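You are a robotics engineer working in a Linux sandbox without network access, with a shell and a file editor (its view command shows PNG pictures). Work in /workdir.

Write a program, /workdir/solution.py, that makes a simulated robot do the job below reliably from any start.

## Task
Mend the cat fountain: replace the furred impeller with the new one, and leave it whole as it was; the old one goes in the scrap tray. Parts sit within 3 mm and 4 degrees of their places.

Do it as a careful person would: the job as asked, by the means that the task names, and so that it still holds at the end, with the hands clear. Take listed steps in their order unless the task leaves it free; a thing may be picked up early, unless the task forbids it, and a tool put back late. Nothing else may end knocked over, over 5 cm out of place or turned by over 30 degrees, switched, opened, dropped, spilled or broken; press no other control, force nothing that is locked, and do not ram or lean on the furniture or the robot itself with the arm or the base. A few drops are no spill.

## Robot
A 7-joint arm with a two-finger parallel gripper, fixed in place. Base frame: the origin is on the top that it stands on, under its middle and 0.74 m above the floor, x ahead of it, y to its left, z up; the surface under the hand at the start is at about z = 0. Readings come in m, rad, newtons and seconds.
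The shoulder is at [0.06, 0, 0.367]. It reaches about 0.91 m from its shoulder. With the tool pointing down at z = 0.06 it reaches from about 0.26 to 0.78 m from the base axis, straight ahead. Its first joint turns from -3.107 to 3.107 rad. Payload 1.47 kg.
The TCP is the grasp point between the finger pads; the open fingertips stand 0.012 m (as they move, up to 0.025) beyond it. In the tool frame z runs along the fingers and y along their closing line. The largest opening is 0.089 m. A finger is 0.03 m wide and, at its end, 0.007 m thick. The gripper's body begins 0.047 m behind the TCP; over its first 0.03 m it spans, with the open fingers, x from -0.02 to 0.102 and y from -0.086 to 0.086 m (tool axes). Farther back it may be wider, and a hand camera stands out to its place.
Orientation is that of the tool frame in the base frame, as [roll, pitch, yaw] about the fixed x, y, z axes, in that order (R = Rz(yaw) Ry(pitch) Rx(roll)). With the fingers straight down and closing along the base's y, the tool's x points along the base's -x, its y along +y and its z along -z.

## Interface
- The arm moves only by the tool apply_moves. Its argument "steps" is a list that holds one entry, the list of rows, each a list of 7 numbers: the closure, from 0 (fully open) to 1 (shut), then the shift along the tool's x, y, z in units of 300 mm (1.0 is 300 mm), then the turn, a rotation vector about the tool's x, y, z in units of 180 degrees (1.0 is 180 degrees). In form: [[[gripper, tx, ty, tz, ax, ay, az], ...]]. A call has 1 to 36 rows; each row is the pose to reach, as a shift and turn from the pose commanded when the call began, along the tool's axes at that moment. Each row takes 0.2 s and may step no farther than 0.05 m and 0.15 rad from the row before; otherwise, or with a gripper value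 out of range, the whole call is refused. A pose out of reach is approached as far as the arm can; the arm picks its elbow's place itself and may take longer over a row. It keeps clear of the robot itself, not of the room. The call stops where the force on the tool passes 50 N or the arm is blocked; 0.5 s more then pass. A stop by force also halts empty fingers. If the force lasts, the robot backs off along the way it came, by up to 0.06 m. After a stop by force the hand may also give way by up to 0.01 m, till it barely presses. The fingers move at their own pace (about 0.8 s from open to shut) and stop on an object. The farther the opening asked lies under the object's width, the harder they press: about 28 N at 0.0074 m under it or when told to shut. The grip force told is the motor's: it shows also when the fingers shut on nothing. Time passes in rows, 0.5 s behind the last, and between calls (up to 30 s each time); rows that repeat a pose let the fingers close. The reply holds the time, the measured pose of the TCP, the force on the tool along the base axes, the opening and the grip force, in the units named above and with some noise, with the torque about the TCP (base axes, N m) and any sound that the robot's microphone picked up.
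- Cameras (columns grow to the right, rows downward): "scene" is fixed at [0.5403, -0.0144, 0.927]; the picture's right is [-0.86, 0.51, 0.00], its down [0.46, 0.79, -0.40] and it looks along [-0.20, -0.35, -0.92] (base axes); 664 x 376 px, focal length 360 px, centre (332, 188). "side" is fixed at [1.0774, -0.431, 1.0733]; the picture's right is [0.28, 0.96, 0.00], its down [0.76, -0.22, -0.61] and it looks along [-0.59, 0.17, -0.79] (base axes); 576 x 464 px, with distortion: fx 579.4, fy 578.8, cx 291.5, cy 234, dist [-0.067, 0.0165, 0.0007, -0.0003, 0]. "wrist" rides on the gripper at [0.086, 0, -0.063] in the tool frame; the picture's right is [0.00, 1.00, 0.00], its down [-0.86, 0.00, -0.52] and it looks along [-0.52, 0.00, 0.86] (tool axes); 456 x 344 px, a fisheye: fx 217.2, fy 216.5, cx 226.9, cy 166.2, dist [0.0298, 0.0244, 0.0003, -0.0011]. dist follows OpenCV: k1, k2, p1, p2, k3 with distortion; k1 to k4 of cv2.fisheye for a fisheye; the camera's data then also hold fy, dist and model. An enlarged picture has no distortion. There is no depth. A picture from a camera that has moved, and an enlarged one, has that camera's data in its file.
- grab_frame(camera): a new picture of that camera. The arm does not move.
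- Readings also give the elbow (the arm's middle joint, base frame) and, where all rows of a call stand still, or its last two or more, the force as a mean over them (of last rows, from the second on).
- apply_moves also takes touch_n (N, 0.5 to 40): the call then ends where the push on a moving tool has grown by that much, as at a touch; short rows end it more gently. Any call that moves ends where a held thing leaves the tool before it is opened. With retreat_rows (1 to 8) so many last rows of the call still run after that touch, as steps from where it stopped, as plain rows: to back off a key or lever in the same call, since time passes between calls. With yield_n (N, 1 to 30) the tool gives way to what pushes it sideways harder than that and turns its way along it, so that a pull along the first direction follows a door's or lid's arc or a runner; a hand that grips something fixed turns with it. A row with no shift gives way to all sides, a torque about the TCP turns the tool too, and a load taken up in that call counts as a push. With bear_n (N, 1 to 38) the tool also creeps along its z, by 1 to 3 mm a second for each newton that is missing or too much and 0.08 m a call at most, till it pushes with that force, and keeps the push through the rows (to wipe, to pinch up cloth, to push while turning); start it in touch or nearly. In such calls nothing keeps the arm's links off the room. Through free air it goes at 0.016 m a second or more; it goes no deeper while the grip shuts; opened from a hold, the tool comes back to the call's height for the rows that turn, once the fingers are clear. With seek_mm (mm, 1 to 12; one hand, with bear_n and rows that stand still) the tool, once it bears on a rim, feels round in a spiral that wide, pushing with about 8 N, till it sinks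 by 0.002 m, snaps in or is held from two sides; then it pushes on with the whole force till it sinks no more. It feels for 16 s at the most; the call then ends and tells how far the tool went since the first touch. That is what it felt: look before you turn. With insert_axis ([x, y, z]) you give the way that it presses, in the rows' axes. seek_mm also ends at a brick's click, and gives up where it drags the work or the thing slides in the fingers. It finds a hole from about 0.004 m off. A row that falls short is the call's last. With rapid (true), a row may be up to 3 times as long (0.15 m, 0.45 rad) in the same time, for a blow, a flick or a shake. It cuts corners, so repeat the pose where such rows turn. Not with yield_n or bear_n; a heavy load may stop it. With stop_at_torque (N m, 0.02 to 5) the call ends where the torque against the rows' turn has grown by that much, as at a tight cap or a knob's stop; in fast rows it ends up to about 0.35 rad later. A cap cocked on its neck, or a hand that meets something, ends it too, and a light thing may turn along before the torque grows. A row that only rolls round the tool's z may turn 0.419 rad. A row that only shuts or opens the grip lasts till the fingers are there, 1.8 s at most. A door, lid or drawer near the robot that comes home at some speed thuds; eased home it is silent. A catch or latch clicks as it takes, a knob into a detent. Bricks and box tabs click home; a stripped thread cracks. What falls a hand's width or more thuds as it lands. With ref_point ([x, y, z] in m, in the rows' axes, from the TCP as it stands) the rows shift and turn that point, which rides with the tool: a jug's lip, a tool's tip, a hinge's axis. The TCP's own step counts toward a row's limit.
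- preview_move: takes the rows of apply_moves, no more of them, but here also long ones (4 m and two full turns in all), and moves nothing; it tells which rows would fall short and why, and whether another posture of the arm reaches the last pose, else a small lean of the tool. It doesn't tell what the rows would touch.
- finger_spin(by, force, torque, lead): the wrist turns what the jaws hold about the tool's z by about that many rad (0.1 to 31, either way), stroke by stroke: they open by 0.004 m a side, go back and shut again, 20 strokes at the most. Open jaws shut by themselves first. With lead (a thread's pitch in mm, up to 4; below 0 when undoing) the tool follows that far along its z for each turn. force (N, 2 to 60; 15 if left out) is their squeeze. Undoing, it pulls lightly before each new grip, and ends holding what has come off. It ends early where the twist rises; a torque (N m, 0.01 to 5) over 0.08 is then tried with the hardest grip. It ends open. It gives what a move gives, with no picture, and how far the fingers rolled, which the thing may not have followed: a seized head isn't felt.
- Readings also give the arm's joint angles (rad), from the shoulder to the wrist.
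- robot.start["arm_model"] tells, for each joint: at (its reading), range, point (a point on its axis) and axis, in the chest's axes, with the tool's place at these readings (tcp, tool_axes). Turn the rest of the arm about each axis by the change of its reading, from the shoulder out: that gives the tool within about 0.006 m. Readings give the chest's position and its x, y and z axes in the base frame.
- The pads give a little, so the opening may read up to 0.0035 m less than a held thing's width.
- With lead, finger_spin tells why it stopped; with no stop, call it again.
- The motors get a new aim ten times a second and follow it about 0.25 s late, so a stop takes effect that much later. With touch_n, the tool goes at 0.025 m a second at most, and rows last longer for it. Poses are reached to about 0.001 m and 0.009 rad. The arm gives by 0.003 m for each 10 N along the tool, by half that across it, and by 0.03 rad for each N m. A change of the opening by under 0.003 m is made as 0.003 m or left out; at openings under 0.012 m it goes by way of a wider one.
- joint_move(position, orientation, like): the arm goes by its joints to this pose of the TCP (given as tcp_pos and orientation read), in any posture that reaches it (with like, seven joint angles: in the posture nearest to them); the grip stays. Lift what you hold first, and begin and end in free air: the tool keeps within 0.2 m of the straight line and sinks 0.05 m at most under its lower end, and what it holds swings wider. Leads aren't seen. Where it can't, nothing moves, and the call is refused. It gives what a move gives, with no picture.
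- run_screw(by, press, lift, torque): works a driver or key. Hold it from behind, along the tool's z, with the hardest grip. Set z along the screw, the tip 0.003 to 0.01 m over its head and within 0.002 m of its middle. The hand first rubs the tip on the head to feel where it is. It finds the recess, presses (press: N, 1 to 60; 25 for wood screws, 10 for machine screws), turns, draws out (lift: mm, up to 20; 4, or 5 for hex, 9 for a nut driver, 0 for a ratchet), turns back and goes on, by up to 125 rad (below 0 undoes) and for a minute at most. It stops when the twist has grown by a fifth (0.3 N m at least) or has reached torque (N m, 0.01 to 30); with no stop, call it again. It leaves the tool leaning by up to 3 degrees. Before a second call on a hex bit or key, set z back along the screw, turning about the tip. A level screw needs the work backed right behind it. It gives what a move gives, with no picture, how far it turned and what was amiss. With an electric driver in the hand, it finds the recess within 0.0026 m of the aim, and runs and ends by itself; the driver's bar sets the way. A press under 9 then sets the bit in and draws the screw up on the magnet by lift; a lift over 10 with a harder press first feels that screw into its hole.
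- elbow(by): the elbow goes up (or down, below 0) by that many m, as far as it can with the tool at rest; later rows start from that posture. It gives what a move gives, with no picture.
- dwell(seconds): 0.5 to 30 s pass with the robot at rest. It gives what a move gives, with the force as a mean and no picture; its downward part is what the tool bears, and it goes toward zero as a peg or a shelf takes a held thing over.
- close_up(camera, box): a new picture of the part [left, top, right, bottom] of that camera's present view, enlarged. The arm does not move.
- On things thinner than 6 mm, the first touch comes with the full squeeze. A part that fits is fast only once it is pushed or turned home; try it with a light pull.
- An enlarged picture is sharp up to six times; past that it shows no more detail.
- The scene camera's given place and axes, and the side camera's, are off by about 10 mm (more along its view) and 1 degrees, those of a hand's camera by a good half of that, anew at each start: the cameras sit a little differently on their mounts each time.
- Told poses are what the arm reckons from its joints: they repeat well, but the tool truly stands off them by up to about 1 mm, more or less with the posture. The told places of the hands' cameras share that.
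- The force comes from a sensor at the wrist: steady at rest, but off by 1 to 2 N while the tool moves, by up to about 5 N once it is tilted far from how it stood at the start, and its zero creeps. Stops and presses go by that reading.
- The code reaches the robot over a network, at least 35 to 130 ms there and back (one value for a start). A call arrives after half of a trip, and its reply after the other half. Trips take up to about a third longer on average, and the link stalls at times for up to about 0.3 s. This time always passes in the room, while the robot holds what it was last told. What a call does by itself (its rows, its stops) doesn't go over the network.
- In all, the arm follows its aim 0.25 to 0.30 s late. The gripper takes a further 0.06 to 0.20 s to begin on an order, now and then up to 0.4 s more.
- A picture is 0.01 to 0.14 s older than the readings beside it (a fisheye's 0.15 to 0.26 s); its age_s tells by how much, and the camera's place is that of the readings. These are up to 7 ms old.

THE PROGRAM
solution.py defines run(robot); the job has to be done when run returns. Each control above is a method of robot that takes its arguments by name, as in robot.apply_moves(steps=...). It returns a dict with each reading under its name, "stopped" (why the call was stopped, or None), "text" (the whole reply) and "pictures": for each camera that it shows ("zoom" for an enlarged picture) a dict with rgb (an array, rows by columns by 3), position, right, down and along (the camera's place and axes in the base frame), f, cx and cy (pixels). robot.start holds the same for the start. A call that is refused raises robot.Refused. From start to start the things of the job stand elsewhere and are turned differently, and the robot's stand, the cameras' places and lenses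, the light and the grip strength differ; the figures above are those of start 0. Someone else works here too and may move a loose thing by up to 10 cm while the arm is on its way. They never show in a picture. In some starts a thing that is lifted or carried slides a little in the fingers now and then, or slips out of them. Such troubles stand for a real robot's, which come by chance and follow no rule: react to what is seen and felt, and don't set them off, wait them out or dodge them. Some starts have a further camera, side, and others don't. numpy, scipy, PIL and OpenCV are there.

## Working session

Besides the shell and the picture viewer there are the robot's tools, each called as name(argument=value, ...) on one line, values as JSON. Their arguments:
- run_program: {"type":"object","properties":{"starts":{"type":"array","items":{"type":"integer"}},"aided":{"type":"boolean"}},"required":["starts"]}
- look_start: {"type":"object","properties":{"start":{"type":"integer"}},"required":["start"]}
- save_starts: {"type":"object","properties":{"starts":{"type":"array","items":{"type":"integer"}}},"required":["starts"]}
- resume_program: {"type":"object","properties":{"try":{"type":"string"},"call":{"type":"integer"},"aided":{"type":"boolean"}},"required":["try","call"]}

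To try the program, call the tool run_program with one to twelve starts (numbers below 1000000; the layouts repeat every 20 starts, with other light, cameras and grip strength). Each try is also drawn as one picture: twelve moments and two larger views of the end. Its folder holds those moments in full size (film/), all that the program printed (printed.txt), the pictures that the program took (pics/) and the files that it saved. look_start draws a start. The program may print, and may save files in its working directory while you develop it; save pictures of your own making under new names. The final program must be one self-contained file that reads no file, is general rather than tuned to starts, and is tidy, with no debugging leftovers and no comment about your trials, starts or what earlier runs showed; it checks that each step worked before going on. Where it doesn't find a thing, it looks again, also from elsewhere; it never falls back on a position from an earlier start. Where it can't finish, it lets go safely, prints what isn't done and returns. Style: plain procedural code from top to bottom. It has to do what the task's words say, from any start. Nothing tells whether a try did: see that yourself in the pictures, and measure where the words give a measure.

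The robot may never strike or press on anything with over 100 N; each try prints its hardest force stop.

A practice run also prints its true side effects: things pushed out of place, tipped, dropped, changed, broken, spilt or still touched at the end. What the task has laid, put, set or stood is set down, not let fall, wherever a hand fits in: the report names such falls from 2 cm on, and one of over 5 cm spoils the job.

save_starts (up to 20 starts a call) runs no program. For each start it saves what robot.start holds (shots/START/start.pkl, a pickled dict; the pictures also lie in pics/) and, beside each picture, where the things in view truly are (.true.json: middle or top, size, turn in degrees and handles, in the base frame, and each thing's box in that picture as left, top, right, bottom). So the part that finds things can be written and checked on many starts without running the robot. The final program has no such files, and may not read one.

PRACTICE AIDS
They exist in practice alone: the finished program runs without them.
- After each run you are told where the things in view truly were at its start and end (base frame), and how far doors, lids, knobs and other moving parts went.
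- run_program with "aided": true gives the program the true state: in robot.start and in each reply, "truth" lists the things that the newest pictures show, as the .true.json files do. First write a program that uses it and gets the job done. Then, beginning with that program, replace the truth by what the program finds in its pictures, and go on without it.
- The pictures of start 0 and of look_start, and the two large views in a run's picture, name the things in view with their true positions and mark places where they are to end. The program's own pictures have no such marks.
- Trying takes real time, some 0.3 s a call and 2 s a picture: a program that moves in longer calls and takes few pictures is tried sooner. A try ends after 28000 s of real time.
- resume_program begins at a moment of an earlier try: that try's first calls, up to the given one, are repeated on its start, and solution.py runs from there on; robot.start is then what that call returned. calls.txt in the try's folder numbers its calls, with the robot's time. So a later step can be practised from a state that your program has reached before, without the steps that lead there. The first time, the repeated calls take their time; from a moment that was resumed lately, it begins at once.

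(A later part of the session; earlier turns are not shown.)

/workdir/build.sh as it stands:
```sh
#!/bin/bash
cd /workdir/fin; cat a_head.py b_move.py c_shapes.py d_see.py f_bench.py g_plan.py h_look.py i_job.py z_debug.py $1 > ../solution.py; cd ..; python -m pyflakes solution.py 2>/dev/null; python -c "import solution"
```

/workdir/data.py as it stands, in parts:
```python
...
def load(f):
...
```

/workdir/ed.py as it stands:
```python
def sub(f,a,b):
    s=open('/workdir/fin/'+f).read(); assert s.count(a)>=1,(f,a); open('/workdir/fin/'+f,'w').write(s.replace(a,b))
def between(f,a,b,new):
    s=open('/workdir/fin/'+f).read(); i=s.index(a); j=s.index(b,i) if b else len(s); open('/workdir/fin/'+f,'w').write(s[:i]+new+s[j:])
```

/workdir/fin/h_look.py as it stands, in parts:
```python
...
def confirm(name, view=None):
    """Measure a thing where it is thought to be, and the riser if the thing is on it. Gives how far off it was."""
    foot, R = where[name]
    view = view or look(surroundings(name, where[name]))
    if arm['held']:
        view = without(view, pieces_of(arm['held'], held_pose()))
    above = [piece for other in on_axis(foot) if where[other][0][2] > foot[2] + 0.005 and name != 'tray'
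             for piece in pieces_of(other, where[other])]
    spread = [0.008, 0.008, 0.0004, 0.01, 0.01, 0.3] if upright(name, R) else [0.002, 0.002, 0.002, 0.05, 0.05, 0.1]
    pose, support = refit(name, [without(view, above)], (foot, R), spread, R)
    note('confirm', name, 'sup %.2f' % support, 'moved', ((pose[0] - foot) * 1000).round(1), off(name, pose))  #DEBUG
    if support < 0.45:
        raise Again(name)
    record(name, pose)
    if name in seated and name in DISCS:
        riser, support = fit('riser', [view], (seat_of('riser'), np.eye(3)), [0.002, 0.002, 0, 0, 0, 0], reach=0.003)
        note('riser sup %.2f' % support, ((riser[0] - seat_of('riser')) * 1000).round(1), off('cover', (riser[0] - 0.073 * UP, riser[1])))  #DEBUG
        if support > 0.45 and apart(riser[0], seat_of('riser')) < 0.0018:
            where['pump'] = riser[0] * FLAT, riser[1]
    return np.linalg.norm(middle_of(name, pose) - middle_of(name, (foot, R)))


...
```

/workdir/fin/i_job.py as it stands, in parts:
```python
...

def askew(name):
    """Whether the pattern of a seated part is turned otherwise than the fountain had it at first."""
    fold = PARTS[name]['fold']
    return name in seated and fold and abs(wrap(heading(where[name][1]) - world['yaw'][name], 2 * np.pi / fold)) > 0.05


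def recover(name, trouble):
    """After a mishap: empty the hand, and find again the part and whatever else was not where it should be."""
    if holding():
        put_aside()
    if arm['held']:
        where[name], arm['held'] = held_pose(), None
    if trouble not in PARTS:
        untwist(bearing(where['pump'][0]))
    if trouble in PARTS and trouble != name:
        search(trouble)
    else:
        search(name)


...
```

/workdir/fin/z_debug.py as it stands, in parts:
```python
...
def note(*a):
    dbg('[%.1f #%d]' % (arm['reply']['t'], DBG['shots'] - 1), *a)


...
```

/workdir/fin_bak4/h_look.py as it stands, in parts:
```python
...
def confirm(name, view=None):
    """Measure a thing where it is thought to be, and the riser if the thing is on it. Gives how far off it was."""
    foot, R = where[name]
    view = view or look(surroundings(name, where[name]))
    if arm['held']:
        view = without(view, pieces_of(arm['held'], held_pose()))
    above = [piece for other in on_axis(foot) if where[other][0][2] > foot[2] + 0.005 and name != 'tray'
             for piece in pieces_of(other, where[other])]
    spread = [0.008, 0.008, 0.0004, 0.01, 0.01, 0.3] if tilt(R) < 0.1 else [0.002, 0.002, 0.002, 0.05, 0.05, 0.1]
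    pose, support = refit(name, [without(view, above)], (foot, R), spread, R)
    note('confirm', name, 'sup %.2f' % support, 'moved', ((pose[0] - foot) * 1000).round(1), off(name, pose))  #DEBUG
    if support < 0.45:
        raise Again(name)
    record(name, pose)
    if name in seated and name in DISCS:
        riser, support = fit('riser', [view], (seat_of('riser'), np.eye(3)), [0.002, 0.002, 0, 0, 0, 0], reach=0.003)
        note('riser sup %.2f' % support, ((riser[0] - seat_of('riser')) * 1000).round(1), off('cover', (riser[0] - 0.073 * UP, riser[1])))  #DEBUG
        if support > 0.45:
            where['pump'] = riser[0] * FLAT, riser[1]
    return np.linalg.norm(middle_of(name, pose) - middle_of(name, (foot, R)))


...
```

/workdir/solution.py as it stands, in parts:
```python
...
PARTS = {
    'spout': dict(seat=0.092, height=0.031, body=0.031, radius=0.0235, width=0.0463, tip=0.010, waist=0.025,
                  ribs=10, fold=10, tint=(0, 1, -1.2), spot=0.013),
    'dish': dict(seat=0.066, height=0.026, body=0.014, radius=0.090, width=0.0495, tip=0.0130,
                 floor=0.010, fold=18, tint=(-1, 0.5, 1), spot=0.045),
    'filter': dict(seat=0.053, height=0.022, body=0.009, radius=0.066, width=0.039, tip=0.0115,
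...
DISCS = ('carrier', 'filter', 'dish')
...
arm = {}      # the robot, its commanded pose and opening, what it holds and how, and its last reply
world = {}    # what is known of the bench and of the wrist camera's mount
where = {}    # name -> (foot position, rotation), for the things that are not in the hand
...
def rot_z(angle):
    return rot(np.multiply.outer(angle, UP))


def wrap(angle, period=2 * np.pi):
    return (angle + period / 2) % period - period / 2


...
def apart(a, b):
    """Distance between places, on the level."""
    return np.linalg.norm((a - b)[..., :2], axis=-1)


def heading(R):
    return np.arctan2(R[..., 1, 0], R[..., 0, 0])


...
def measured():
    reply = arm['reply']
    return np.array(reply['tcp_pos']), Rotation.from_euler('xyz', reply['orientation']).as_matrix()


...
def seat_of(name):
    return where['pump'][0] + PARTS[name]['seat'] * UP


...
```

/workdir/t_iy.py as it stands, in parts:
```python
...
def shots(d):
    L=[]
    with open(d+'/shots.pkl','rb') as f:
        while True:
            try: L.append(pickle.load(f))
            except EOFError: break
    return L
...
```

```bash
cd /workdir && ls runs | tail -30; ls runs/039* | head -30; cat t_fin.py; cat lg.sh; cat fin/z_debug.py; cat fin/zz_off.py; cat ed.py
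```

```text
037_start334
037_start337
038_start337
038_start340
038_start342
038_start344
038_start347
038_start350
038_start354
038_start355
039_start5000
039_start5001
039_start5002
039_start5003
039_start5004
039_start5005
039_start5006
039_start5007
039_start5008
039_start5009
040_start5010
040_start5011
040_start5012
040_start5013
040_start5014
040_start5015
040_start5016
040_start5017
040_start5018
040_start5019
runs/039_start5000:
calls.txt
film
film.png
pics
printed.txt
solution.py

runs/039_start5001:
calls.txt
film
film.png
pics
printed.txt
solution.py

runs/039_start5002:
calls.txt
film
film.png
pics
printed.txt
solution.py

runs/039_start5003:
calls.txt
film
film.png
pics
printed.txt
import glob,sys,pickle,numpy as np
rows={}
for d in sorted(glob.glob('runs/0*_start*')):
    if int(d[5:8])<int(sys.argv[1]): continue
    try: L=open(d+'/log.txt').read()
    except: continue
    if 'DONE spout seat' not in L: continue
    S=[]
    with open(d+'/shots.pkl','rb') as h:
        while True:
            try: s=pickle.load(h); S.append((s['truth'],s['seen']))
            except EOFError: break
    for n in ('new impeller','cover','carrier','filter','dish','spout'):
        T=[t for t,seen in S if n in seen and 'basin' in seen][-1]
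        o=(np.array(T[n]['centre'])-T['basin']['centre'])*1000
        rows.setdefault(n,[]).append((np.hypot(*o[:2]),o[2],T[n].get('tilt',0),d[5:]))
for n,r in rows.items():
    a=np.array([x[:3] for x in r]); print(n,len(r),'xy mean %.1f max %.1f'%(a[:,0].mean(),a[:,0].max()),'z',a[:,1].min().round(),a[:,1].max().round(),'tilt',a[:,2].max(),[(x[3],round(x[0],1)) for x in r if x[0]>2.1])
#!/bin/bash
# usage: lg.sh START [pattern]
d=$(ls -d /workdir/runs/*_start$1 | tail -1); grep -v '^   \.' $d/log.txt | grep -E "${2:-.}" | sed 's/  */ /g' | cut -c1-${W:-170}


def dbg(*a):
    with open('log.txt','a') as f: print(*a,file=f)


def note(*a):
    dbg('[%.1f #%d]' % (arm['reply']['t'], DBG['shots'] - 1), *a)


def log(r):
    extra = [l for l in r['text'].split('\n') if l.split(':')[0] not in ('t','tcp_pos','orientation','ft_force','wrist_torque','grip_width','finger_force','joint angles','elbow','chest position','chest axes','mean force') and not l.startswith(('joints allow','stopped in'))]
    dbg('   .', r['t'], r['tcp_pos'], 'F', r.get('mean force', r['ft_force']), 'w', r['grip_width'], r['finger_force'], 'q', np.round(r['joint angles'], 1).tolist(), (r['stopped'] or '')[:60], *extra)


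TRUE_NAMES = {'flower spout': 'spout', 'drinking dish': 'dish', 'carbon filter': 'filter', 'filter carrier': 'carrier', 'pump cover': 'cover', 'furred impeller': 'old impeller', 'new impeller': 'new impeller', 'fountain basin': 'basin'}
TRUTH = {}
DBG = dict(shots=0, seen=[])


def store(r, key):
    import pickle
    DBG['seen'] = []
    for t in (arm['robot'].start.get('truth', []) if not TRUTH else []) + r.get('truth', []):
        TRUTH[TRUE_NAMES.get(t['name'], t['name'])] = t; DBG['seen'].append(TRUE_NAMES.get(t['name'], t['name']))
    pic = dict(r['pictures'][key]); pic['rgb'] = cv2.imencode('.png', pic['rgb'])[1]
    with open('shots.pkl', 'ab') as f:
        pickle.dump(dict(tag=key, pic=pic, truth=dict(TRUTH), seen=DBG['seen'], tool=measured(), w=arm['reply']['grip_width'], t=arm['reply']['t'], held=arm.get('held'), where=dict(where), mount=world['mount'].copy()), f)
    DBG['shots'] += 1


def off(name, pose):
    key = {'pump': 'basin', 'tray': 'scrap tray'}.get(name, name)
    if key not in TRUTH: return ''
    t = TRUTH[key]; c = middle_of(name, pose) - t['centre']
    if name == 'pump': c[2] = pose[0][2]
    fold = PARTS[name].get('ribs', PARTS[name]['fold'])
    y = np.degrees(wrap(heading(pose[1]) - np.radians(t['yaw'] + 18 * (name == 'spout')), 2 * np.pi / max(fold, 1))) if fold else 0
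    return 'ERR%s [%.1f %.1f %.1f] yaw %.0f tilt %.0f/%s' % ('' if key in DBG['seen'] else '?', *(c * 1000), y, np.degrees(tilt(pose[1])), t.get('tilt'))


def finish():
    import pickle
    pickle.dump(dict(world), open('world.pkl', 'wb'))
    L = open('log.txt').read()
    print('t %.0f' % arm['reply']['t'], {k: L.count(k) for k in ('AGAIN', 'PUSH', 'PECK', 'SEEK', 'left the tool', 'search', 'JOINT MOVE', 'leant', 'robot\'s body') if k in L})


_put_down, _check_grasp, RNG, GOAL = put_down, check_grasp, np.random.default_rng(), [None]


def put_down(end, goal):
    GOAL[0] = goal
    return _put_down(end, goal)


def check_grasp(view):
    _check_grasp(view)
    if GOAL[0] == 'seat':
        GOAL[0] = None
        e = rot_z(RNG.uniform(0, 7)) @ [0.002, 0, 0]
        note('OFFSET', arm['held'], (-e[:2] * 1000).round(1))
        arm['grasp'] = arm['grasp'][0] + measured()[1].T @ e, arm['grasp'][1]
def sub(f,a,b):
    s=open('/workdir/fin/'+f).read(); assert s.count(a)>=1,(f,a); open('/workdir/fin/'+f,'w').write(s.replace(a,b))
def between(f,a,b,new):
    s=open('/workdir/fin/'+f).read(); i=s.index(a); j=s.index(b,i) if b else len(s); open('/workdir/fin/'+f,'w').write(s[:i]+new+s[j:])
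```

```bash
cd /workdir && for d in runs/039_* runs/040_*; do echo "$d calls $(wc -l < $d/calls.txt) pics $(ls $d/pics | grep -c png) printed: $(cat $d/printed.txt | head -3)"; tail -1 $d/calls.txt | cut -c1-120; done; head -12 runs/039_start5007/calls.txt | cut -c1-200; cat runs/039_start5007/calls.txt | sed 's/[0-9.]\+//g' | sort | uniq -c | sort -rn | head -20
```

```text
runs/039_start5000 calls 321 pics 68 printed: 
321 476.8 s apply_moves
runs/039_start5001 calls 340 pics 68 printed: 
340 495.8 s apply_moves
runs/039_start5002 calls 317 pics 67 printed: 
317 459.2 s apply_moves
runs/039_start5003 calls 316 pics 67 printed: 
316 467.5 s apply_moves
runs/039_start5004 calls 330 pics 68 printed: 
330 543.0 s apply_moves
runs/039_start5005 calls 344 pics 72 printed: 
344 497.0 s apply_moves
runs/039_start5006 calls 314 pics 68 printed: 
314 471.4 s apply_moves
runs/039_start5007 calls 384 pics 76 printed: 
384 549.8 s apply_moves
runs/039_start5008 calls 351 pics 78 printed: 
351 523.0 s apply_moves
runs/039_start5009 calls 370 pics 76 printed: 
370 544.9 s apply_moves
runs/040_start5010 calls 314 pics 68 printed: 
314 567.1 s apply_moves
runs/040_start5011 calls 314 pics 67 printed: 
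314 450.3 s apply_moves
runs/040_start5012 calls 339 pics 74 printed: 
339 497.1 s apply_moves
runs/040_start5013 calls 332 pics 68 printed: 
332 472.0 s apply_moves
runs/040_start5014 calls 330 pics 68 printed: 
330 544.1 s apply_moves
runs/040_start5015 calls 323 pics 68 printed: 
323 468.6 s apply_moves
runs/040_start5016 calls 323 pics 68 printed: 
323 452.6 s apply_moves
runs/040_start5017 calls 389 pics 76 printed: 
389 619.0 s apply_moves
runs/040_start5018 calls 357 pics 76 printed: 
357 511.3 s apply_moves
runs/040_start5019 calls 325 pics 68 printed: 
325 514.7 s apply_moves
1 1.2 s apply_moves
2 2.2 s apply_moves
3 3.6 s apply_moves
4 7.9 s apply_moves
5 7.9 s grab_frame
6 12.8 s apply_moves
7 14.6 s apply_moves
8 14.7 s grab_frame
9 18.1 s apply_moves
10 18.1 s grab_frame
11 21.6 s apply_moves
12 21.6 s grab_frame
    309   s apply_moves
     42   s close_up
     31   s grab_frame
      2   s elbow
```

View /workdir/runs/039_start5007/film.png

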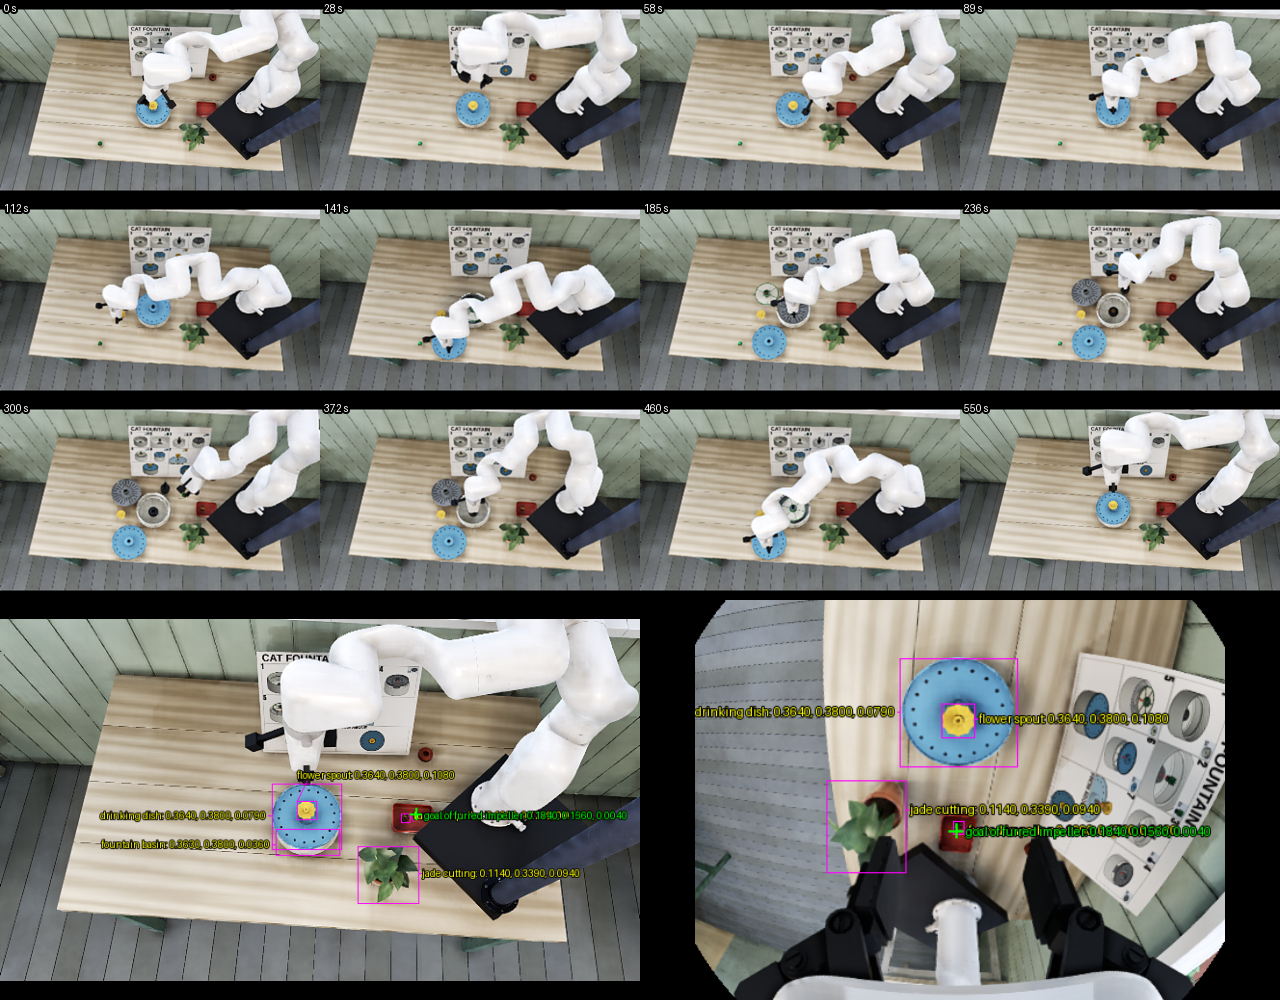

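```bash
cd /workdir && grep -n "DEBUG" fin/*.py | cut -c1-230; python t_fin.py 30; python t_fin.py 38; W=200 ./lg.sh 337 'filter|riser|carrier' | tail -30
```

```text
fin/b_move.py:31:        log(reply)  #DEBUG
fin/b_move.py:137:            log(arm['reply'])  #DEBUG
fin/b_move.py:138:            note('ELBOW', (elbow @ rot_z(bearing(arm['p']))).round(2), ((np.array(arm['reply']['elbow']) - SHOULDER) @ rot_z(bearing(arm['p']))).round(2))  #DEBUG
fin/b_move.py:153:            note('JOINT MOVE')  #DEBUG
fin/b_move.py:157:            log(arm['reply'])  #DEBUG
fin/g_plan.py:216:    note('plan', name, goal, 'cost %.2f lean %.2f' % (cost, tilt(-grasp[1])), end[0].round(3), 'tilt %.1f' % tilt(end[1]))  #DEBUG
fin/g_plan.py:242:    level = min(a[0][2], b[0][2]); note('travel level %.3f short %.3f' % (level, max(_ - 0.03 * level, 0)))  #DEBUG
fin/h_look.py:21:    store(reply, 'zoom' if box else 'wrist')  #DEBUG
fin/h_look.py:54:            note('fountain', pose[0].round(3), 'sup %.2f' % support)  #DEBUG
fin/h_look.py:77:        note('CALIB', (world['mount'] * 1000).round(1), 'sup %.2f' % support, off('dish', dish))  #DEBUG
fin/h_look.py:152:            note('search', name, middle.round(3), 'best %.2f' % best[1], best[0] and off(name, best[0]))  #DEBUG
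fin/h_look.py:180:    note('confirm', name, 'sup %.2f' % support, 'moved', ((pose[0] - foot) * 1000).round(1), off(name, pose))  #DEBUG
fin/h_look.py:186:        note('riser sup %.2f' % support, ((riser[0] - seat_of('riser')) * 1000).round(1), off('cover', (riser[0] - 0.073 * UP, riser[1])))  #DEBUG
fin/i_job.py:102:    pose, support = best  #DEBUG
fin/i_job.py:103:    note('in hand', name, 'sup %.2f' % support, 'slid', (R.T @ (middle_of(name, pose) - middle_of(name, guess)) * 1000).round(1), np.degrees(R.T @ Rotation.from_matrix(pose[1] @ guess[1].T).as_rotvec()).round(1), 
fin/i_job.py:123:        note('PUSH from %.4f to %.4f' % (before, height_over(p)), ((measured()[0] - p)[:2] * 1000).round(1), force())  #DEBUG
fin/i_job.py:141:        note('PECK', ((measured()[0] - p)[:2] * 1000).round(1))  #DEBUG
fin/i_job.py:144:        note('SEEK from %.4f' % height_over(p))  #DEBUG
fin/i_job.py:197:        note('SET', name, goal, '%.4f' % height_over(p))  #DEBUG
fin/i_job.py:276:            note('AGAIN', name, goal, trouble)  #DEBUG
fin/i_job.py:308:            note('DONE', *steps[0], off(steps[0][0], where[steps[0][0]]))  #DEBUG
fin/i_job.py:316:    finish()  #DEBUG
new impeller 52 xy mean 0.5 max 1.4 z -8.0 -8.0 tilt 0.0 []
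cover 52 xy mean 0.0 max 0.0 z 28.0 28.0 tilt 0.0 []
carrier 52 xy mean 1.1 max 2.0 z 29.0 29.0 tilt 0.0 []
filter 52 xy mean 1.2 max 3.2 z 28.0 28.0 tilt 0.0 [('030_start175', np.float64(2.2)), ('034_start154', np.float64(2.2)), ('037_start334', np.float64(2.8)), ('038_start337', np.float64(3.2)), ('038_start344', np.float64(2.2)), ('038_start350', np.float64(3.2)), ('038_start354', np.float64(2.2)), ('038_start355', np.float64(2.8))]
dish 52 xy mean 0.8 max 1.4 z 43.0 43.0 tilt 0.0 []
spout 52 xy mean 0.7 max 1.4 z 72.0 72.0 tilt 0.0 []
new impeller 8 xy mean 0.8 max 1.4 z -8.0 -8.0 tilt 0.0 []
cover 8 xy mean 0.0 max 0.0 z 28.0 28.0 tilt 0.0 []
carrier 8 xy mean 1.3 max 2.0 z 29.0 29.0 tilt 0.0 []
filter 8 xy mean 2.1 max 3.2 z 28.0 28.0 tilt 0.0 [('038_start337', np.float64(3.2)), ('038_start344', np.float64(2.2)), ('038_start350', np.float64(3.2)), ('038_start354', np.float64(2.2)), ('038_start355', np.float64(2.8))]
dish 8 xy mean 0.9 max 1.4 z 43.0 43.0 tilt 0.0 []
spout 8 xy mean 0.6 max 1.4 z 72.0 72.0 tilt 0.0 []
[190.2 #27] DONE filter bench ERR [-1.1 0.0 0.0] yaw 0 tilt 0/0
[190.2 #27] plan carrier bench cost 1.71 lean 0.00 [ 0.138 -0.434 0.022] tilt 0.0
[194.0 #28] confirm carrier sup 0.95 moved [-0.7 0.2 -0. ] ERR [-1.5 0.5 -0.0] yaw -0 tilt 0/0
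[194.0 #28] riser sup 0.70 [ 0.2 -0.1 0. ] ERR [-1.3 0.4 -0.5] yaw 0 tilt 0/0
[199.0 #29] confirm carrier sup 0.94 moved [ 0.6 -0.3 -0. ] ERR [-0.9 0.2 -0.0] yaw -0 tilt 0/0
[199.0 #29] riser sup 0.70 [ 0.3 -0.7 0. ] ERR [-0.7 -0.5 -0.5] yaw 0 tilt 0/0
[211.2 #30] in hand carrier sup 0.99 slid [-0.2 -0.2 0.1] [-0.2 0.1 -0.1] ERR [-0.6 0.4 -0.4] yaw -0 tilt 0/0
[218.0 #30] SET carrier bench -0.0002
[221.3 #31] confirm carrier sup 0.99 moved [-0.2 0. -0. ] ERR [-0.3 0.8 -0.0] yaw -0 tilt 0/0
[221.3 #31] DONE carrier bench ERR [-0.3 0.8 -0.0] yaw -0 tilt 0/0
[372.4 #48] plan carrier seat cost 0.14 lean 0.00 [ 0.218 -0.594 0.05 ] tilt 0.0
[377.2 #49] confirm carrier sup 0.98 moved [ 0. 0.1 -0. ] ERR [-0.2 0.9 -0.1] yaw -0 tilt 0/0
[383.7 #50] confirm carrier sup 0.98 moved [-0.1 0.1 0. ] ERR [-0.3 1.0 -0.1] yaw -0 tilt 0/0
[390.1 #51] in hand carrier sup 0.99 slid [ 0. -0.3 -0.1] [-0. 0. -0.1] ERR [-0.1 0.9 0.4] yaw 0 tilt 0/0
[390.1 #51] OFFSET carrier [-2. -0.4]
[411.7 #51] SET carrier seat 0.0001
[415.2 #52] confirm carrier sup 0.94 moved [-2.3 -0.2 0. ] ERR [-0.4 1.0 0.0] yaw 0 tilt 0/0
[415.2 #52] riser sup 0.64 [1.2 0.4 0. ] ERR [-0.2 0.4 -0.5] yaw 0 tilt 0/0
[415.2 #52] DONE carrier seat ERR [-0.5 1.0 0.0] yaw 0 tilt 0/0
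[415.2 #52] plan filter seat cost 0.39 lean 0.00 [ 0.218 -0.594 0.053] tilt 0.0
[420.8 #53] confirm filter sup 0.93 moved [-0.2 0.1 -0.1] ERR [-1.3 0.1 -0.1] yaw 0 tilt 0/0
[424.8 #54] confirm filter sup 0.88 moved [ 0.3 -0.2 -0.1] ERR [-1.0 -0.0 -0.1] yaw 0 tilt 0/0
[431.6 #55] in hand filter sup 0.87 slid [-0.2 -0.5 0.9] [-0.2 -0.1 0.1] ERR [-0.9 0.6 -1.0] yaw 0 tilt 0/0
[431.6 #55] OFFSET filter [ 0.5 -1.9]
[438.2 #55] SET filter seat -0.0009
[441.8 #56] confirm filter sup 0.92 moved [ 0.1 -2.2 -0. ] ERR [-1.2 -0.1 -0.0] yaw -0 tilt 0/0
[441.8 #56] riser sup 0.73 [-0.1 2.3 0. ] ERR [-0.4 0.2 -0.5] yaw 0 tilt 0/0
[441.8 #56] DONE filter seat ERR [-1.3 -0.1 0.0] yaw -0 tilt 0/0
[497.1 #60] riser sup 0.89 [1.5 0.1 0. ] ERR [-0.0 -1.1 -0.5] yaw 0 tilt 0/0
[515.2 #63] riser sup 0.78 [0.9 0. 0. ] ERR [-0.6 -0.9 -0.5] yaw 0 tilt 0/0
```

```bash
cd /workdir && cat > t_ris.py <<'EOF'
import glob,sys,pickle,re,numpy as np
rows={}
for d in sorted(glob.glob('runs/0*_start*')):
    if int(d[5:8])<int(sys.argv[1]): continue
    try: L=[l for l in open(d+'/log.txt').read().split('\n') if not l.startswith('   .')]
    except: continue
    S=[]
    try:
      with open(d+'/shots.pkl','rb') as h:
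        while True:
            try: s=pickle.load(h); S.append((s['truth'],s['seen']))
            except EOFError: break
    except: continue
    last=None
    for i,l in enumerate(L):
        m=re.match(r'\[[\d.]+ #(\d+)\] confirm (carrier|filter|dish) sup',l)
        if m and i+1<len(L):
            r=re.match(r'\[[\d.]+ #(\d+)\] riser sup ([\d.]+) \[(.*?)\]',L[i+1])
            if r:
                T,seen=S[int(m[1])]
                if m[2] not in seen: continue
                o=(np.array(T['basin']['centre'])-T[m[2]]['centre'])[:2]*1000
                after = ' SET ' in L[i-1]
                rows.setdefault((m[2],after),[]).append([*np.array(r[3].split(),float)[:2],*o,float(r[2]),int(d[5:8]),int(d[14:])])
for k,r in rows.items():
    a=np.array(r); g=a[a[:,4]>0.45]
    e=g[:,:2]-g[:,2:4]
    print(k,len(a),len(g),'err rms',e.std(0).round(2),'max',np.hypot(*e.T).max().round(1),'slope',(np.sum(g[:,:2]*g[:,2:4])/np.sum(g[:,:2]**2)).round(2))
    if k[1]:
        for x in a:
            if np.hypot(*x[:2])>1.5 or np.hypot(*x[2:4])>2.1: print('    meas %.1f true %.1f'%(np.hypot(*x[:2]),np.hypot(*x[2:4])),x)
EOF
python t_ris.py 28
```

```text
('dish', False) 229 229 err rms [0.41 0.43] max 1.9 slope 0.14
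('filter', False) 154 154 err rms [0.37 0.38] max 1.9 slope 0.03
('carrier', False) 152 152 err rms [0.48 0.45] max 2.0 slope 0.22
('carrier', True) 75 75 err rms [0.54 0.49] max 2.3 slope 0.84
('filter', True) 76 76 err rms [0.6  0.61] max 2.2 slope 0.96
    meas 0.6 true 2.8 [ -0.4   -0.5   -2.    -2.     0.59  29.   154.  ]
    meas 1.6 true 2.0 [  0.2    1.6    0.     2.     0.74  29.   158.  ]
    meas 1.6 true 1.0 [  1.5  -0.5   0.    1.    0.6  29.  163. ]
    meas 1.7 true 2.2 [ -0.7    1.6   -1.     2.     0.74  30.   175.  ]
    meas 1.7 true 2.0 [ -0.2    1.7    0.     2.     0.74  34.   135.  ]
    meas 0.8 true 2.2 [ -0.6   -0.6   -1.    -2.     0.59  34.   154.  ]
    meas 0.6 true 2.2 [-6.00e-01  1.00e-01 -2.00e+00 -1.00e+00  5.80e-01  3.40e+01  1.99e+02]
    meas 0.7 true 2.8 [-6.00e-01 -3.00e-01 -2.00e+00 -2.00e+00  5.90e-01  3.70e+01  3.34e+02]
    meas 2.3 true 2.2 [-1.00e-01  2.30e+00 -1.00e+00  2.00e+00  7.30e-01  3.80e+01  3.37e+02]
    meas 1.8 true 2.2 [ -1.8   -0.    -2.    -1.     0.74  38.   342.  ]
    meas 2.1 true 2.8 [  1.1   -1.8    2.    -2.     0.77  38.   344.  ]
    meas 1.7 true 1.0 [  0.     1.7    0.     1.     0.74  38.   347.  ]
    meas 2.2 true 3.2 [ -0.8   -2.1   -1.    -3.     0.74  38.   350.  ]
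    meas 2.0 true 2.2 [ -1.     1.7   -1.     2.     0.75  38.   354.  ]
    meas 2.0 true 2.2 [  1.2    1.6    1.     2.     0.74  38.   355.  ]
('dish', True) 75 75 err rms [0.53 0.62] max 1.9 slope 0.52
    meas 1.5 true 1.4 [1.50e+00 1.00e-01 1.00e+00 1.00e+00 8.90e-01 3.80e+01 3.37e+02]
```

```bash
cd /workdir && for s in 334 154 199; do echo == $s; W=170 ./lg.sh $s | sed -n '/DONE new impeller seat/,/DONE dish seat/p' | grep -v travel; done
```

```text
== 334
[384.2 #48] DONE new impeller seat ERR [-0.6 -0.8 -0.5] yaw -1 tilt 0/0
[384.2 #48] plan cover seat cost 0.00 lean 0.00 [0.342 0.351 0.019] tilt 0.0
[395.4 #49] confirm cover sup 0.81 moved [-0. -0.3 -0. ] ERR [-0.1 -1.0 -0.5] yaw 0 tilt 0/0
[402.7 #50] confirm cover sup 0.84 moved [-0.1 -0.2 0. ] ERR [0.1 -0.7 -0.5] yaw 0 tilt 0/0
[415.6 #51] in hand cover sup 0.75 slid [ 0.1 -0.4 1.3] [ 0. -1.2 0. ] ERR [-0.8 -0.6 -0.8] yaw 0 tilt 1/0
[415.6 #51] confirm pump sup 0.95 moved [-0.7 0.4 -0. ] ERR [-1.3 -0.4 -0.0] yaw 0 tilt 0/0
[421.8 #51] SET cover seat 0.0004
[433.5 #52] confirm cover sup 0.76 moved [ 0.1 -0.3 0. ] ERR [-0.6 -0.3 -0.5] yaw 0 tilt 1/0
[433.5 #52] DONE cover seat ERR [-0.3 -0.0 -0.5] yaw 0 tilt 0/0
[433.5 #52] plan carrier seat cost 0.61 lean 0.10 [0.343 0.352 0.05 ] tilt 0.0
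[439.8 #53] confirm carrier sup 0.98 moved [0.2 0. 0. ] ERR [-1.0 -0.9 0.0] yaw 0 tilt 0/0
[446.0 #54] confirm carrier sup 0.99 moved [-0.1 -0.2 0. ] ERR [-1.2 -1.1 0.1] yaw -0 tilt 0/0
[452.2 #55] in hand carrier sup 0.99 slid [ 0.1 -0.2 -0.2] [ 0.1 0. -0. ] ERR [-0.7 -0.6 -0.0] yaw -0 tilt 0/0
[460.1 #55] SET carrier seat 0.0001
[463.9 #56] confirm carrier sup 0.96 moved [0.3 0. 0.1] ERR [-0.9 -0.8 0.1] yaw 0 tilt 0/0
[463.9 #56] riser sup 0.66 [0.1 1.1 0. ] ERR [0.2 0.3 -0.5] yaw 0 tilt 0/0
[463.9 #56] ASKEW carrier False 0.3
[463.9 #56] DONE carrier seat ERR [-0.9 -0.8 0.0] yaw 0 tilt 0/0
[463.9 #56] plan filter seat cost 1.06 lean 0.10 [0.343 0.352 0.053] tilt 0.0
[473.2 #56] ELBOW [0.13 0.08 0.26] [0.13 0.06 0.26]
[473.2 #57] confirm filter sup 0.96 moved [ 0.4 -0.2 -0.1] ERR [-1.8 -1.1 -0.1] yaw 0 tilt 0/0
[479.5 #58] confirm filter sup 0.95 moved [ 0. 0.5 -0.1] ERR [-1.8 -0.7 -0.1] yaw 0 tilt 0/0
[486.9 #59] in hand filter sup 0.92 slid [ 0.3 -0.5 0.3] [ 0.1 -0.2 -0. ] ERR [-1.5 -1.2 -1.0] yaw -0 tilt 0/0
[495.8 #59] SET filter seat -0.0006
[499.2 #60] confirm filter sup 0.91 moved [ 0.3 -0.3 -0. ] ERR [-1.3 -1.3 -0.0] yaw 0 tilt 0/0
[499.2 #60] riser sup 0.59 [-0.6 -0.3 0. ] ERR [0.1 0.4 -0.5] yaw 0 tilt 0/0
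[499.2 #60] ASKEW filter False 0.3
[499.2 #60] DONE filter seat ERR [-1.3 -1.3 0.0] yaw 0 tilt 0/0
[499.2 #60] plan dish seat cost 0.75 lean 0.10 [0.343 0.352 0.066] tilt 0.0
[506.6 #61] confirm dish sup 0.96 moved [0. 0.1 0. ] ERR [-1.2 -0.2 0.0] yaw -0 tilt 0/0
[510.4 #62] confirm dish sup 0.96 moved [ 0.1 -0. 0. ] ERR [-1.1 -0.2 0.0] yaw -0 tilt 0/0
[517.0 #63] in hand dish sup 0.91 slid [-0.3 -0.2 -0.5] [-0. -0.4 -0. ] ERR [-0.8 -0.6 0.5] yaw -0 tilt 1/0
[525.2 #63] SET dish seat 0.0006
[528.6 #64] confirm dish sup 0.97 moved [-0.1 -0.2 -0.1] ERR [-1.1 -0.7 -0.1] yaw -0 tilt 0/0
[528.6 #64] riser sup 0.99 [ 0.1 -0. 0. ] ERR [-0.1 0.3 -0.5] yaw 0 tilt 0/0
[528.6 #64] ASKEW dish False 0.1
[528.6 #64] DONE dish seat ERR [-1.2 -0.7 0.0] yaw -0 tilt 0/0
== 154
[376.8 #44] DONE new impeller seat ERR [-0.7 -0.8 -0.5] yaw 0 tilt 0/0
[376.8 #44] plan cover seat cost 0.08 lean 0.00 [0.342 0.35 0.019] tilt 0.0
[388.9 #45] confirm cover sup 0.83 moved [-0.1 -0.1 -0. ] ERR [0.3 -1.6 -0.5] yaw 0 tilt 0/0
[394.0 #46] confirm cover sup 0.88 moved [-0.4 0.5 -0. ] ERR [0.1 -0.8 -0.5] yaw 0 tilt 0/0
[407.9 #47] in hand cover sup 0.55 slid [0.1 0.3 0.8] [-0.6 -1.5 -0. ] ERR [0.0 -1.1 -0.6] yaw 0 tilt 2/0
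[407.9 #47] confirm pump sup 0.97 moved [-0.9 -2.3 -0. ] ERR [-1.6 -3.0 -0.0] yaw 0 tilt 0/0
[415.1 #47] SET cover seat 0.0011
[431.2 #48] confirm cover sup 0.58 moved [ 0.7 -0.1 0. ] ERR [0.4 -0.6 -0.5] yaw 0 tilt 0/0
[431.2 #48] DONE cover seat ERR [0.3 -0.8 -0.5] yaw 0 tilt 0/0
[431.2 #48] plan carrier seat cost 0.61 lean 0.10 [0.343 0.349 0.05 ] tilt 0.0
[439.8 #49] confirm carrier sup 0.98 moved [ 0.2 -0.1 0. ] ERR [-0.9 -0.5 0.1] yaw -0 tilt 0/0
[446.4 #50] confirm carrier sup 0.98 moved [ 0.1 -0.1 0.1] ERR [-0.8 -0.6 0.2] yaw -0 tilt 0/0
[454.6 #51] in hand carrier sup 0.99 slid [-0.5 0.4 0.1] [-0.3 0.1 -0. ] ERR [-0.0 -1.4 -0.4] yaw 1 tilt 0/0
[463.9 #51] SET carrier seat -0.0001
[467.2 #52] confirm carrier sup 0.93 moved [ 0.1 0.4 -0. ] ERR [-0.5 -0.9 -0.0] yaw 0 tilt 0/0
[467.2 #52] riser sup 0.67 [-0.3 1.1 0. ] ERR [0.3 0.2 -0.5] yaw 0 tilt 0/0
[467.2 #52] DONE carrier seat ERR [-0.5 -0.9 0.0] yaw 0 tilt 0/0
[467.2 #52] plan filter seat cost 0.84 lean 0.10 [0.343 0.35 0.053] tilt 0.0
[478.2 #53] confirm filter sup 0.93 moved [-0.3 0.1 -0. ] ERR [-0.0 -1.0 -0.0] yaw -0 tilt 0/0
[482.3 #54] confirm filter sup 0.90 moved [ 0. -0.3 -0. ] ERR [-0.0 -1.2 -0.0] yaw -0 tilt 0/0
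[490.9 #55] in hand filter sup 0.89 slid [-1.3 0.7 -0.3] [ 0. -0.2 0.1] ERR [-0.2 -0.7 0.2] yaw -1 tilt 0/0
[498.9 #55] SET filter seat 0.0005
[502.5 #56] confirm filter sup 0.89 moved [-0. 0.4 -0. ] ERR [0.0 -1.2 -0.0] yaw -0 tilt 0/0
[502.5 #56] riser sup 0.59 [-0.6 -0.6 0. ] ERR [0.4 0.2 -0.5] yaw 0 tilt 0/0
[502.5 #56] DONE filter seat ERR [-0.0 -1.2 0.0] yaw -0 tilt 0/0
[502.5 #56] plan dish seat cost 0.76 lean 0.10 [0.343 0.35 0.066] tilt 0.0
[510.1 #57] confirm dish sup 0.97 moved [-0. -0.1 0. ] ERR [-0.0 -0.9 0.0] yaw -0 tilt 0/0
[516.8 #58] confirm dish sup 0.98 moved [-0.3 -0.1 0.1] ERR [-0.3 -0.9 0.1] yaw -0 tilt 0/0
[523.6 #59] in hand dish sup 0.90 slid [-0.1 0.5 0.1] [-0.1 -0.5 -0.1] ERR [0.2 -1.2 0.6] yaw -0 tilt 0/0
[529.2 #59] PUSH from 0.0164 to 0.0100 [-0.2 -0.1] [-1.24 -1.49 0.56]
[530.9 #59] PUSH from 0.0100 to 0.0008 [-0.5 0.1] [-1.48 -1.43 -0.32]
[530.9 #59] SET dish seat 0.0008
[534.5 #60] confirm dish sup 0.98 moved [ 0.4 -0.4 -0.1] ERR [-0.5 -1.2 -0.1] yaw -0 tilt 0/0
[534.5 #60] riser sup 0.86 [0.3 0.2 0. ] ERR [0.7 0.0 -0.5] yaw 0 tilt 0/0
[534.5 #60] DONE dish seat ERR [-0.6 -1.2 0.0] yaw -0 tilt 0/0
== 199
[365.5 #44] DONE new impeller seat ERR [-1.3 1.0 -0.5] yaw 2 tilt 0/0
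[365.5 #44] plan cover seat cost 0.17 lean 0.00 [0.447 0.098 0.019] tilt 0.0
[369.8 #45] confirm cover sup 0.78 moved [-0. 0.2 -0. ] ERR [-1.0 1.0 -0.5] yaw 0 tilt 0/0
[375.0 #46] confirm cover sup 0.79 moved [-0.2 -0.2 -0. ] ERR [-1.0 0.9 -0.5] yaw 0 tilt 0/0
[382.5 #47] in hand cover sup 0.73 slid [ 0. -0.9 0.5] [-0.1 -0.7 0. ] ERR [-0.7 1.0 -0.9] yaw 0 tilt 1/0
[382.5 #47] confirm pump sup 0.72 moved [0.2 0.3 0. ] ERR [-1.1 1.3 0.0] yaw 0 tilt 0/0
[390.2 #47] SET cover seat 0.0010
[402.5 #48] confirm cover sup 0.78 moved [0.2 0.1 0. ] ERR [-0.8 1.2 -0.5] yaw 0 tilt 0/0
[402.5 #48] DONE cover seat ERR [-0.6 1.1 -0.5] yaw 0 tilt 0/0
[402.5 #48] plan carrier seat cost 0.10 lean 0.00 [0.447 0.098 0.05 ] tilt 0.0
[407.7 #49] confirm carrier sup 0.97 moved [-0. 0. -0.] ERR [-1.2 1.0 -0.1] yaw 0 tilt 0/0
[414.3 #50] confirm carrier sup 0.97 moved [ 0. -0. -0.] ERR [-1.1 1.0 -0.1] yaw 0 tilt 0/0
[420.8 #51] in hand carrier sup 0.98 slid [-0. -1.7 0.2] [-0.1 -0. 0.1] ERR [-1.6 1.5 -0.1] yaw 0 tilt 0/1
[428.9 #51] SET carrier seat -0.0002
[432.4 #52] confirm carrier sup 0.94 moved [-0.3 -0.8 0. ] ERR [-1.7 1.1 0.0] yaw 0 tilt 0/0
[432.4 #52] riser sup 0.57 [0.8 0.7 0. ] ERR [0.1 1.8 -0.5] yaw 0 tilt 0/0
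[432.4 #52] DONE carrier seat ERR [-1.7 1.1 0.0] yaw 0 tilt 0/0
[432.4 #52] plan filter seat cost 0.03 lean 0.00 [0.448 0.099 0.053] tilt 0.0
[438.3 #53] confirm filter sup 0.95 moved [-0.4 0.7 -0.1] ERR [-1.1 0.7 -0.1] yaw 0 tilt 0/0
[442.4 #54] confirm filter sup 0.92 moved [ 0.3 0.3 -0.1] ERR [-0.8 1.0 -0.1] yaw 0 tilt 0/0
[449.3 #55] in hand filter sup 0.92 slid [-0.2 -1.3 0.5] [-0.2 0.1 -0.3] ERR [-1.8 1.0 -1.0] yaw 0 tilt 0/0
[456.0 #55] SET filter seat -0.0004
[459.4 #56] confirm filter sup 0.94 moved [-0.2 -0.2 -0. ] ERR [-1.2 1.0 -0.0] yaw 0 tilt 0/0
[459.4 #56] riser sup 0.58 [-0.6 0.1 0. ] ERR [0.1 2.0 -0.5] yaw 0 tilt 0/0
[459.4 #56] DONE filter seat ERR [-1.2 1.0 0.0] yaw 0 tilt 0/0
[459.4 #56] plan dish seat cost 0.57 lean 0.00 [0.448 0.099 0.066] tilt 0.0
[474.4 #57] confirm dish sup 0.99 moved [ 0.1 -0.2 -0.1] ERR [-0.9 1.4 -0.1] yaw -0 tilt 0/0
[481.2 #58] confirm dish sup 1.00 moved [-0.2 0.3 0. ] ERR [-1.0 1.7 0.0] yaw -0 tilt 0/0
[493.9 #59] in hand dish sup 0.98 slid [ 0.8 -1.4 0.3] [-0.1 -0.4 -0. ] ERR [-0.8 1.7 -0.2] yaw 0 tilt 1/0
[499.7 #59] PUSH from 0.0158 to 0.0059 [-0.3 -0.2] [-0.55 0.46 -0.54]
[501.3 #59] PUSH from 0.0059 to -0.0005 [-0.5 0.1] [-2.03 0.17 3.74]
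[503.9 #59] SET dish seat -0.0005
[507.7 #60] confirm dish sup 0.98 moved [ 0.3 -0.3 -0.1] ERR [-1.0 0.8 -0.1] yaw -0 tilt 0/0
[507.7 #60] riser sup 0.94 [0.3 0.2 0. ] ERR [0.3 1.0 -0.5] yaw 0 tilt 0/0
[507.7 #60] DONE dish seat ERR [-1.0 0.8 0.0] yaw -0 tilt 0/0
```

```bash
cd /workdir && cp solution.py solution_v3.py.txt && python - <<'EOF'
from ed import *
sub('h_look.py', "        if support > 0.45 and apart(riser[0], seat_of('riser')) < 0.0018:\n", "        if support > 0.45:\n")
between('i_job.py', "def askew(name):", "def recover(", '''def askew(name):
    """Whether a seated part is off the pump's axis, or its pattern turned otherwise than the fountain had it."""
    (foot, R), fold = where[name], PARTS[name]['fold']
    turn = wrap(heading(R) - world['yaw'][name], 2 * np.pi / fold) if fold else 0.0
    note('ASKEW', name, '%.1f deg %.1f mm' % (np.degrees(turn), 1000 * apart(foot, where['pump'][0])))  #DEBUG
    return abs(turn) > 0.05 or apart(foot, where['pump'][0]) > 0.0018


''')
EOF
cat > fin/zz_off.py <<'EOF'


_put_down, _check_grasp, RNG, GOAL, ONCE = put_down, check_grasp, np.random.default_rng(), [None], set()
WAY = RNG.uniform(0, 7)


def put_down(end, goal):
    GOAL[0] = goal
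    return _put_down(end, goal)


def check_grasp(view):
    _check_grasp(view)
    if GOAL[0] == 'seat' and arm['held'] in DISCS and arm['held'] not in ONCE:
        GOAL[0] = None
        ONCE.add(arm['held'])
        e = rot_z(WAY) @ [0.0025, 0, 0]
        note('OFFSET', arm['held'], (-e[:2] * 1000).round(1))
        arm['grasp'] = arm['grasp'][0] + measured()[1].T @ e, arm['grasp'][1]
EOF
grep -n "askew" fin/*.py; sed -n '/^def confirm/,/^def surroundings/p' fin/h_look.py; ./build.sh zz_off.py
```

```text
fin/i_job.py:230:def askew(name):
fin/i_job.py:260:            if arrived(name, goal) and not (goal == 'seat' and attempt < 2 and askew(name)):
fin/zz_reseat.py:3:_askew = askew
fin/zz_reseat.py:6:def askew(name):
fin/zz_reseat.py:8:        note('ASKEW', name, bool(_askew(name)), np.degrees(wrap(heading(where[name][1]) - world['yaw'][name], 2 * np.pi / PARTS[name]['fold'])).round(1))
fin/zz_reseat.py:9:    return _askew(name) or (name == 'new impeller' and name in seated)
def confirm(name, view=None):
    """Measure a thing where it is thought to be, and the riser if the thing is on it. Gives how far off it was."""
    foot, R = where[name]
    view = view or look(surroundings(name, where[name]))
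    if arm['held']:
        view = without(view, pieces_of(arm['held'], held_pose()))
    above = [piece for other in on_axis(foot) if where[other][0][2] > foot[2] + 0.005 and name != 'tray'
             for piece in pieces_of(other, where[other])]
    spread = [0.008, 0.008, 0.0004, 0.01, 0.01, 0.3] if upright(name, R) else [0.002, 0.002, 0.002, 0.05, 0.05, 0.1]
    pose, support = refit(name, [without(view, above)], (foot, R), spread, R)
    note('confirm', name, 'sup %.2f' % support, 'moved', ((pose[0] - foot) * 1000).round(1), off(name, pose))  #DEBUG
    if support < 0.45:
        raise Again(name)
    record(name, pose)
    if name in seated and name in DISCS:
        riser, support = fit('riser', [view], (seat_of('riser'), np.eye(3)), [0.002, 0.002, 0, 0, 0, 0], reach=0.003)
        note('riser sup %.2f' % support, ((riser[0] - seat_of('riser')) * 1000).round(1), off('cover', (riser[0] - 0.073 * UP, riser[1])))  #DEBUG
        if support > 0.45:
            where['pump'] = riser[0] * FLAT, riser[1]
    return np.linalg.norm(middle_of(name, pose) - middle_of(name, (foot, R)))


def surroundings(name, pose):
```

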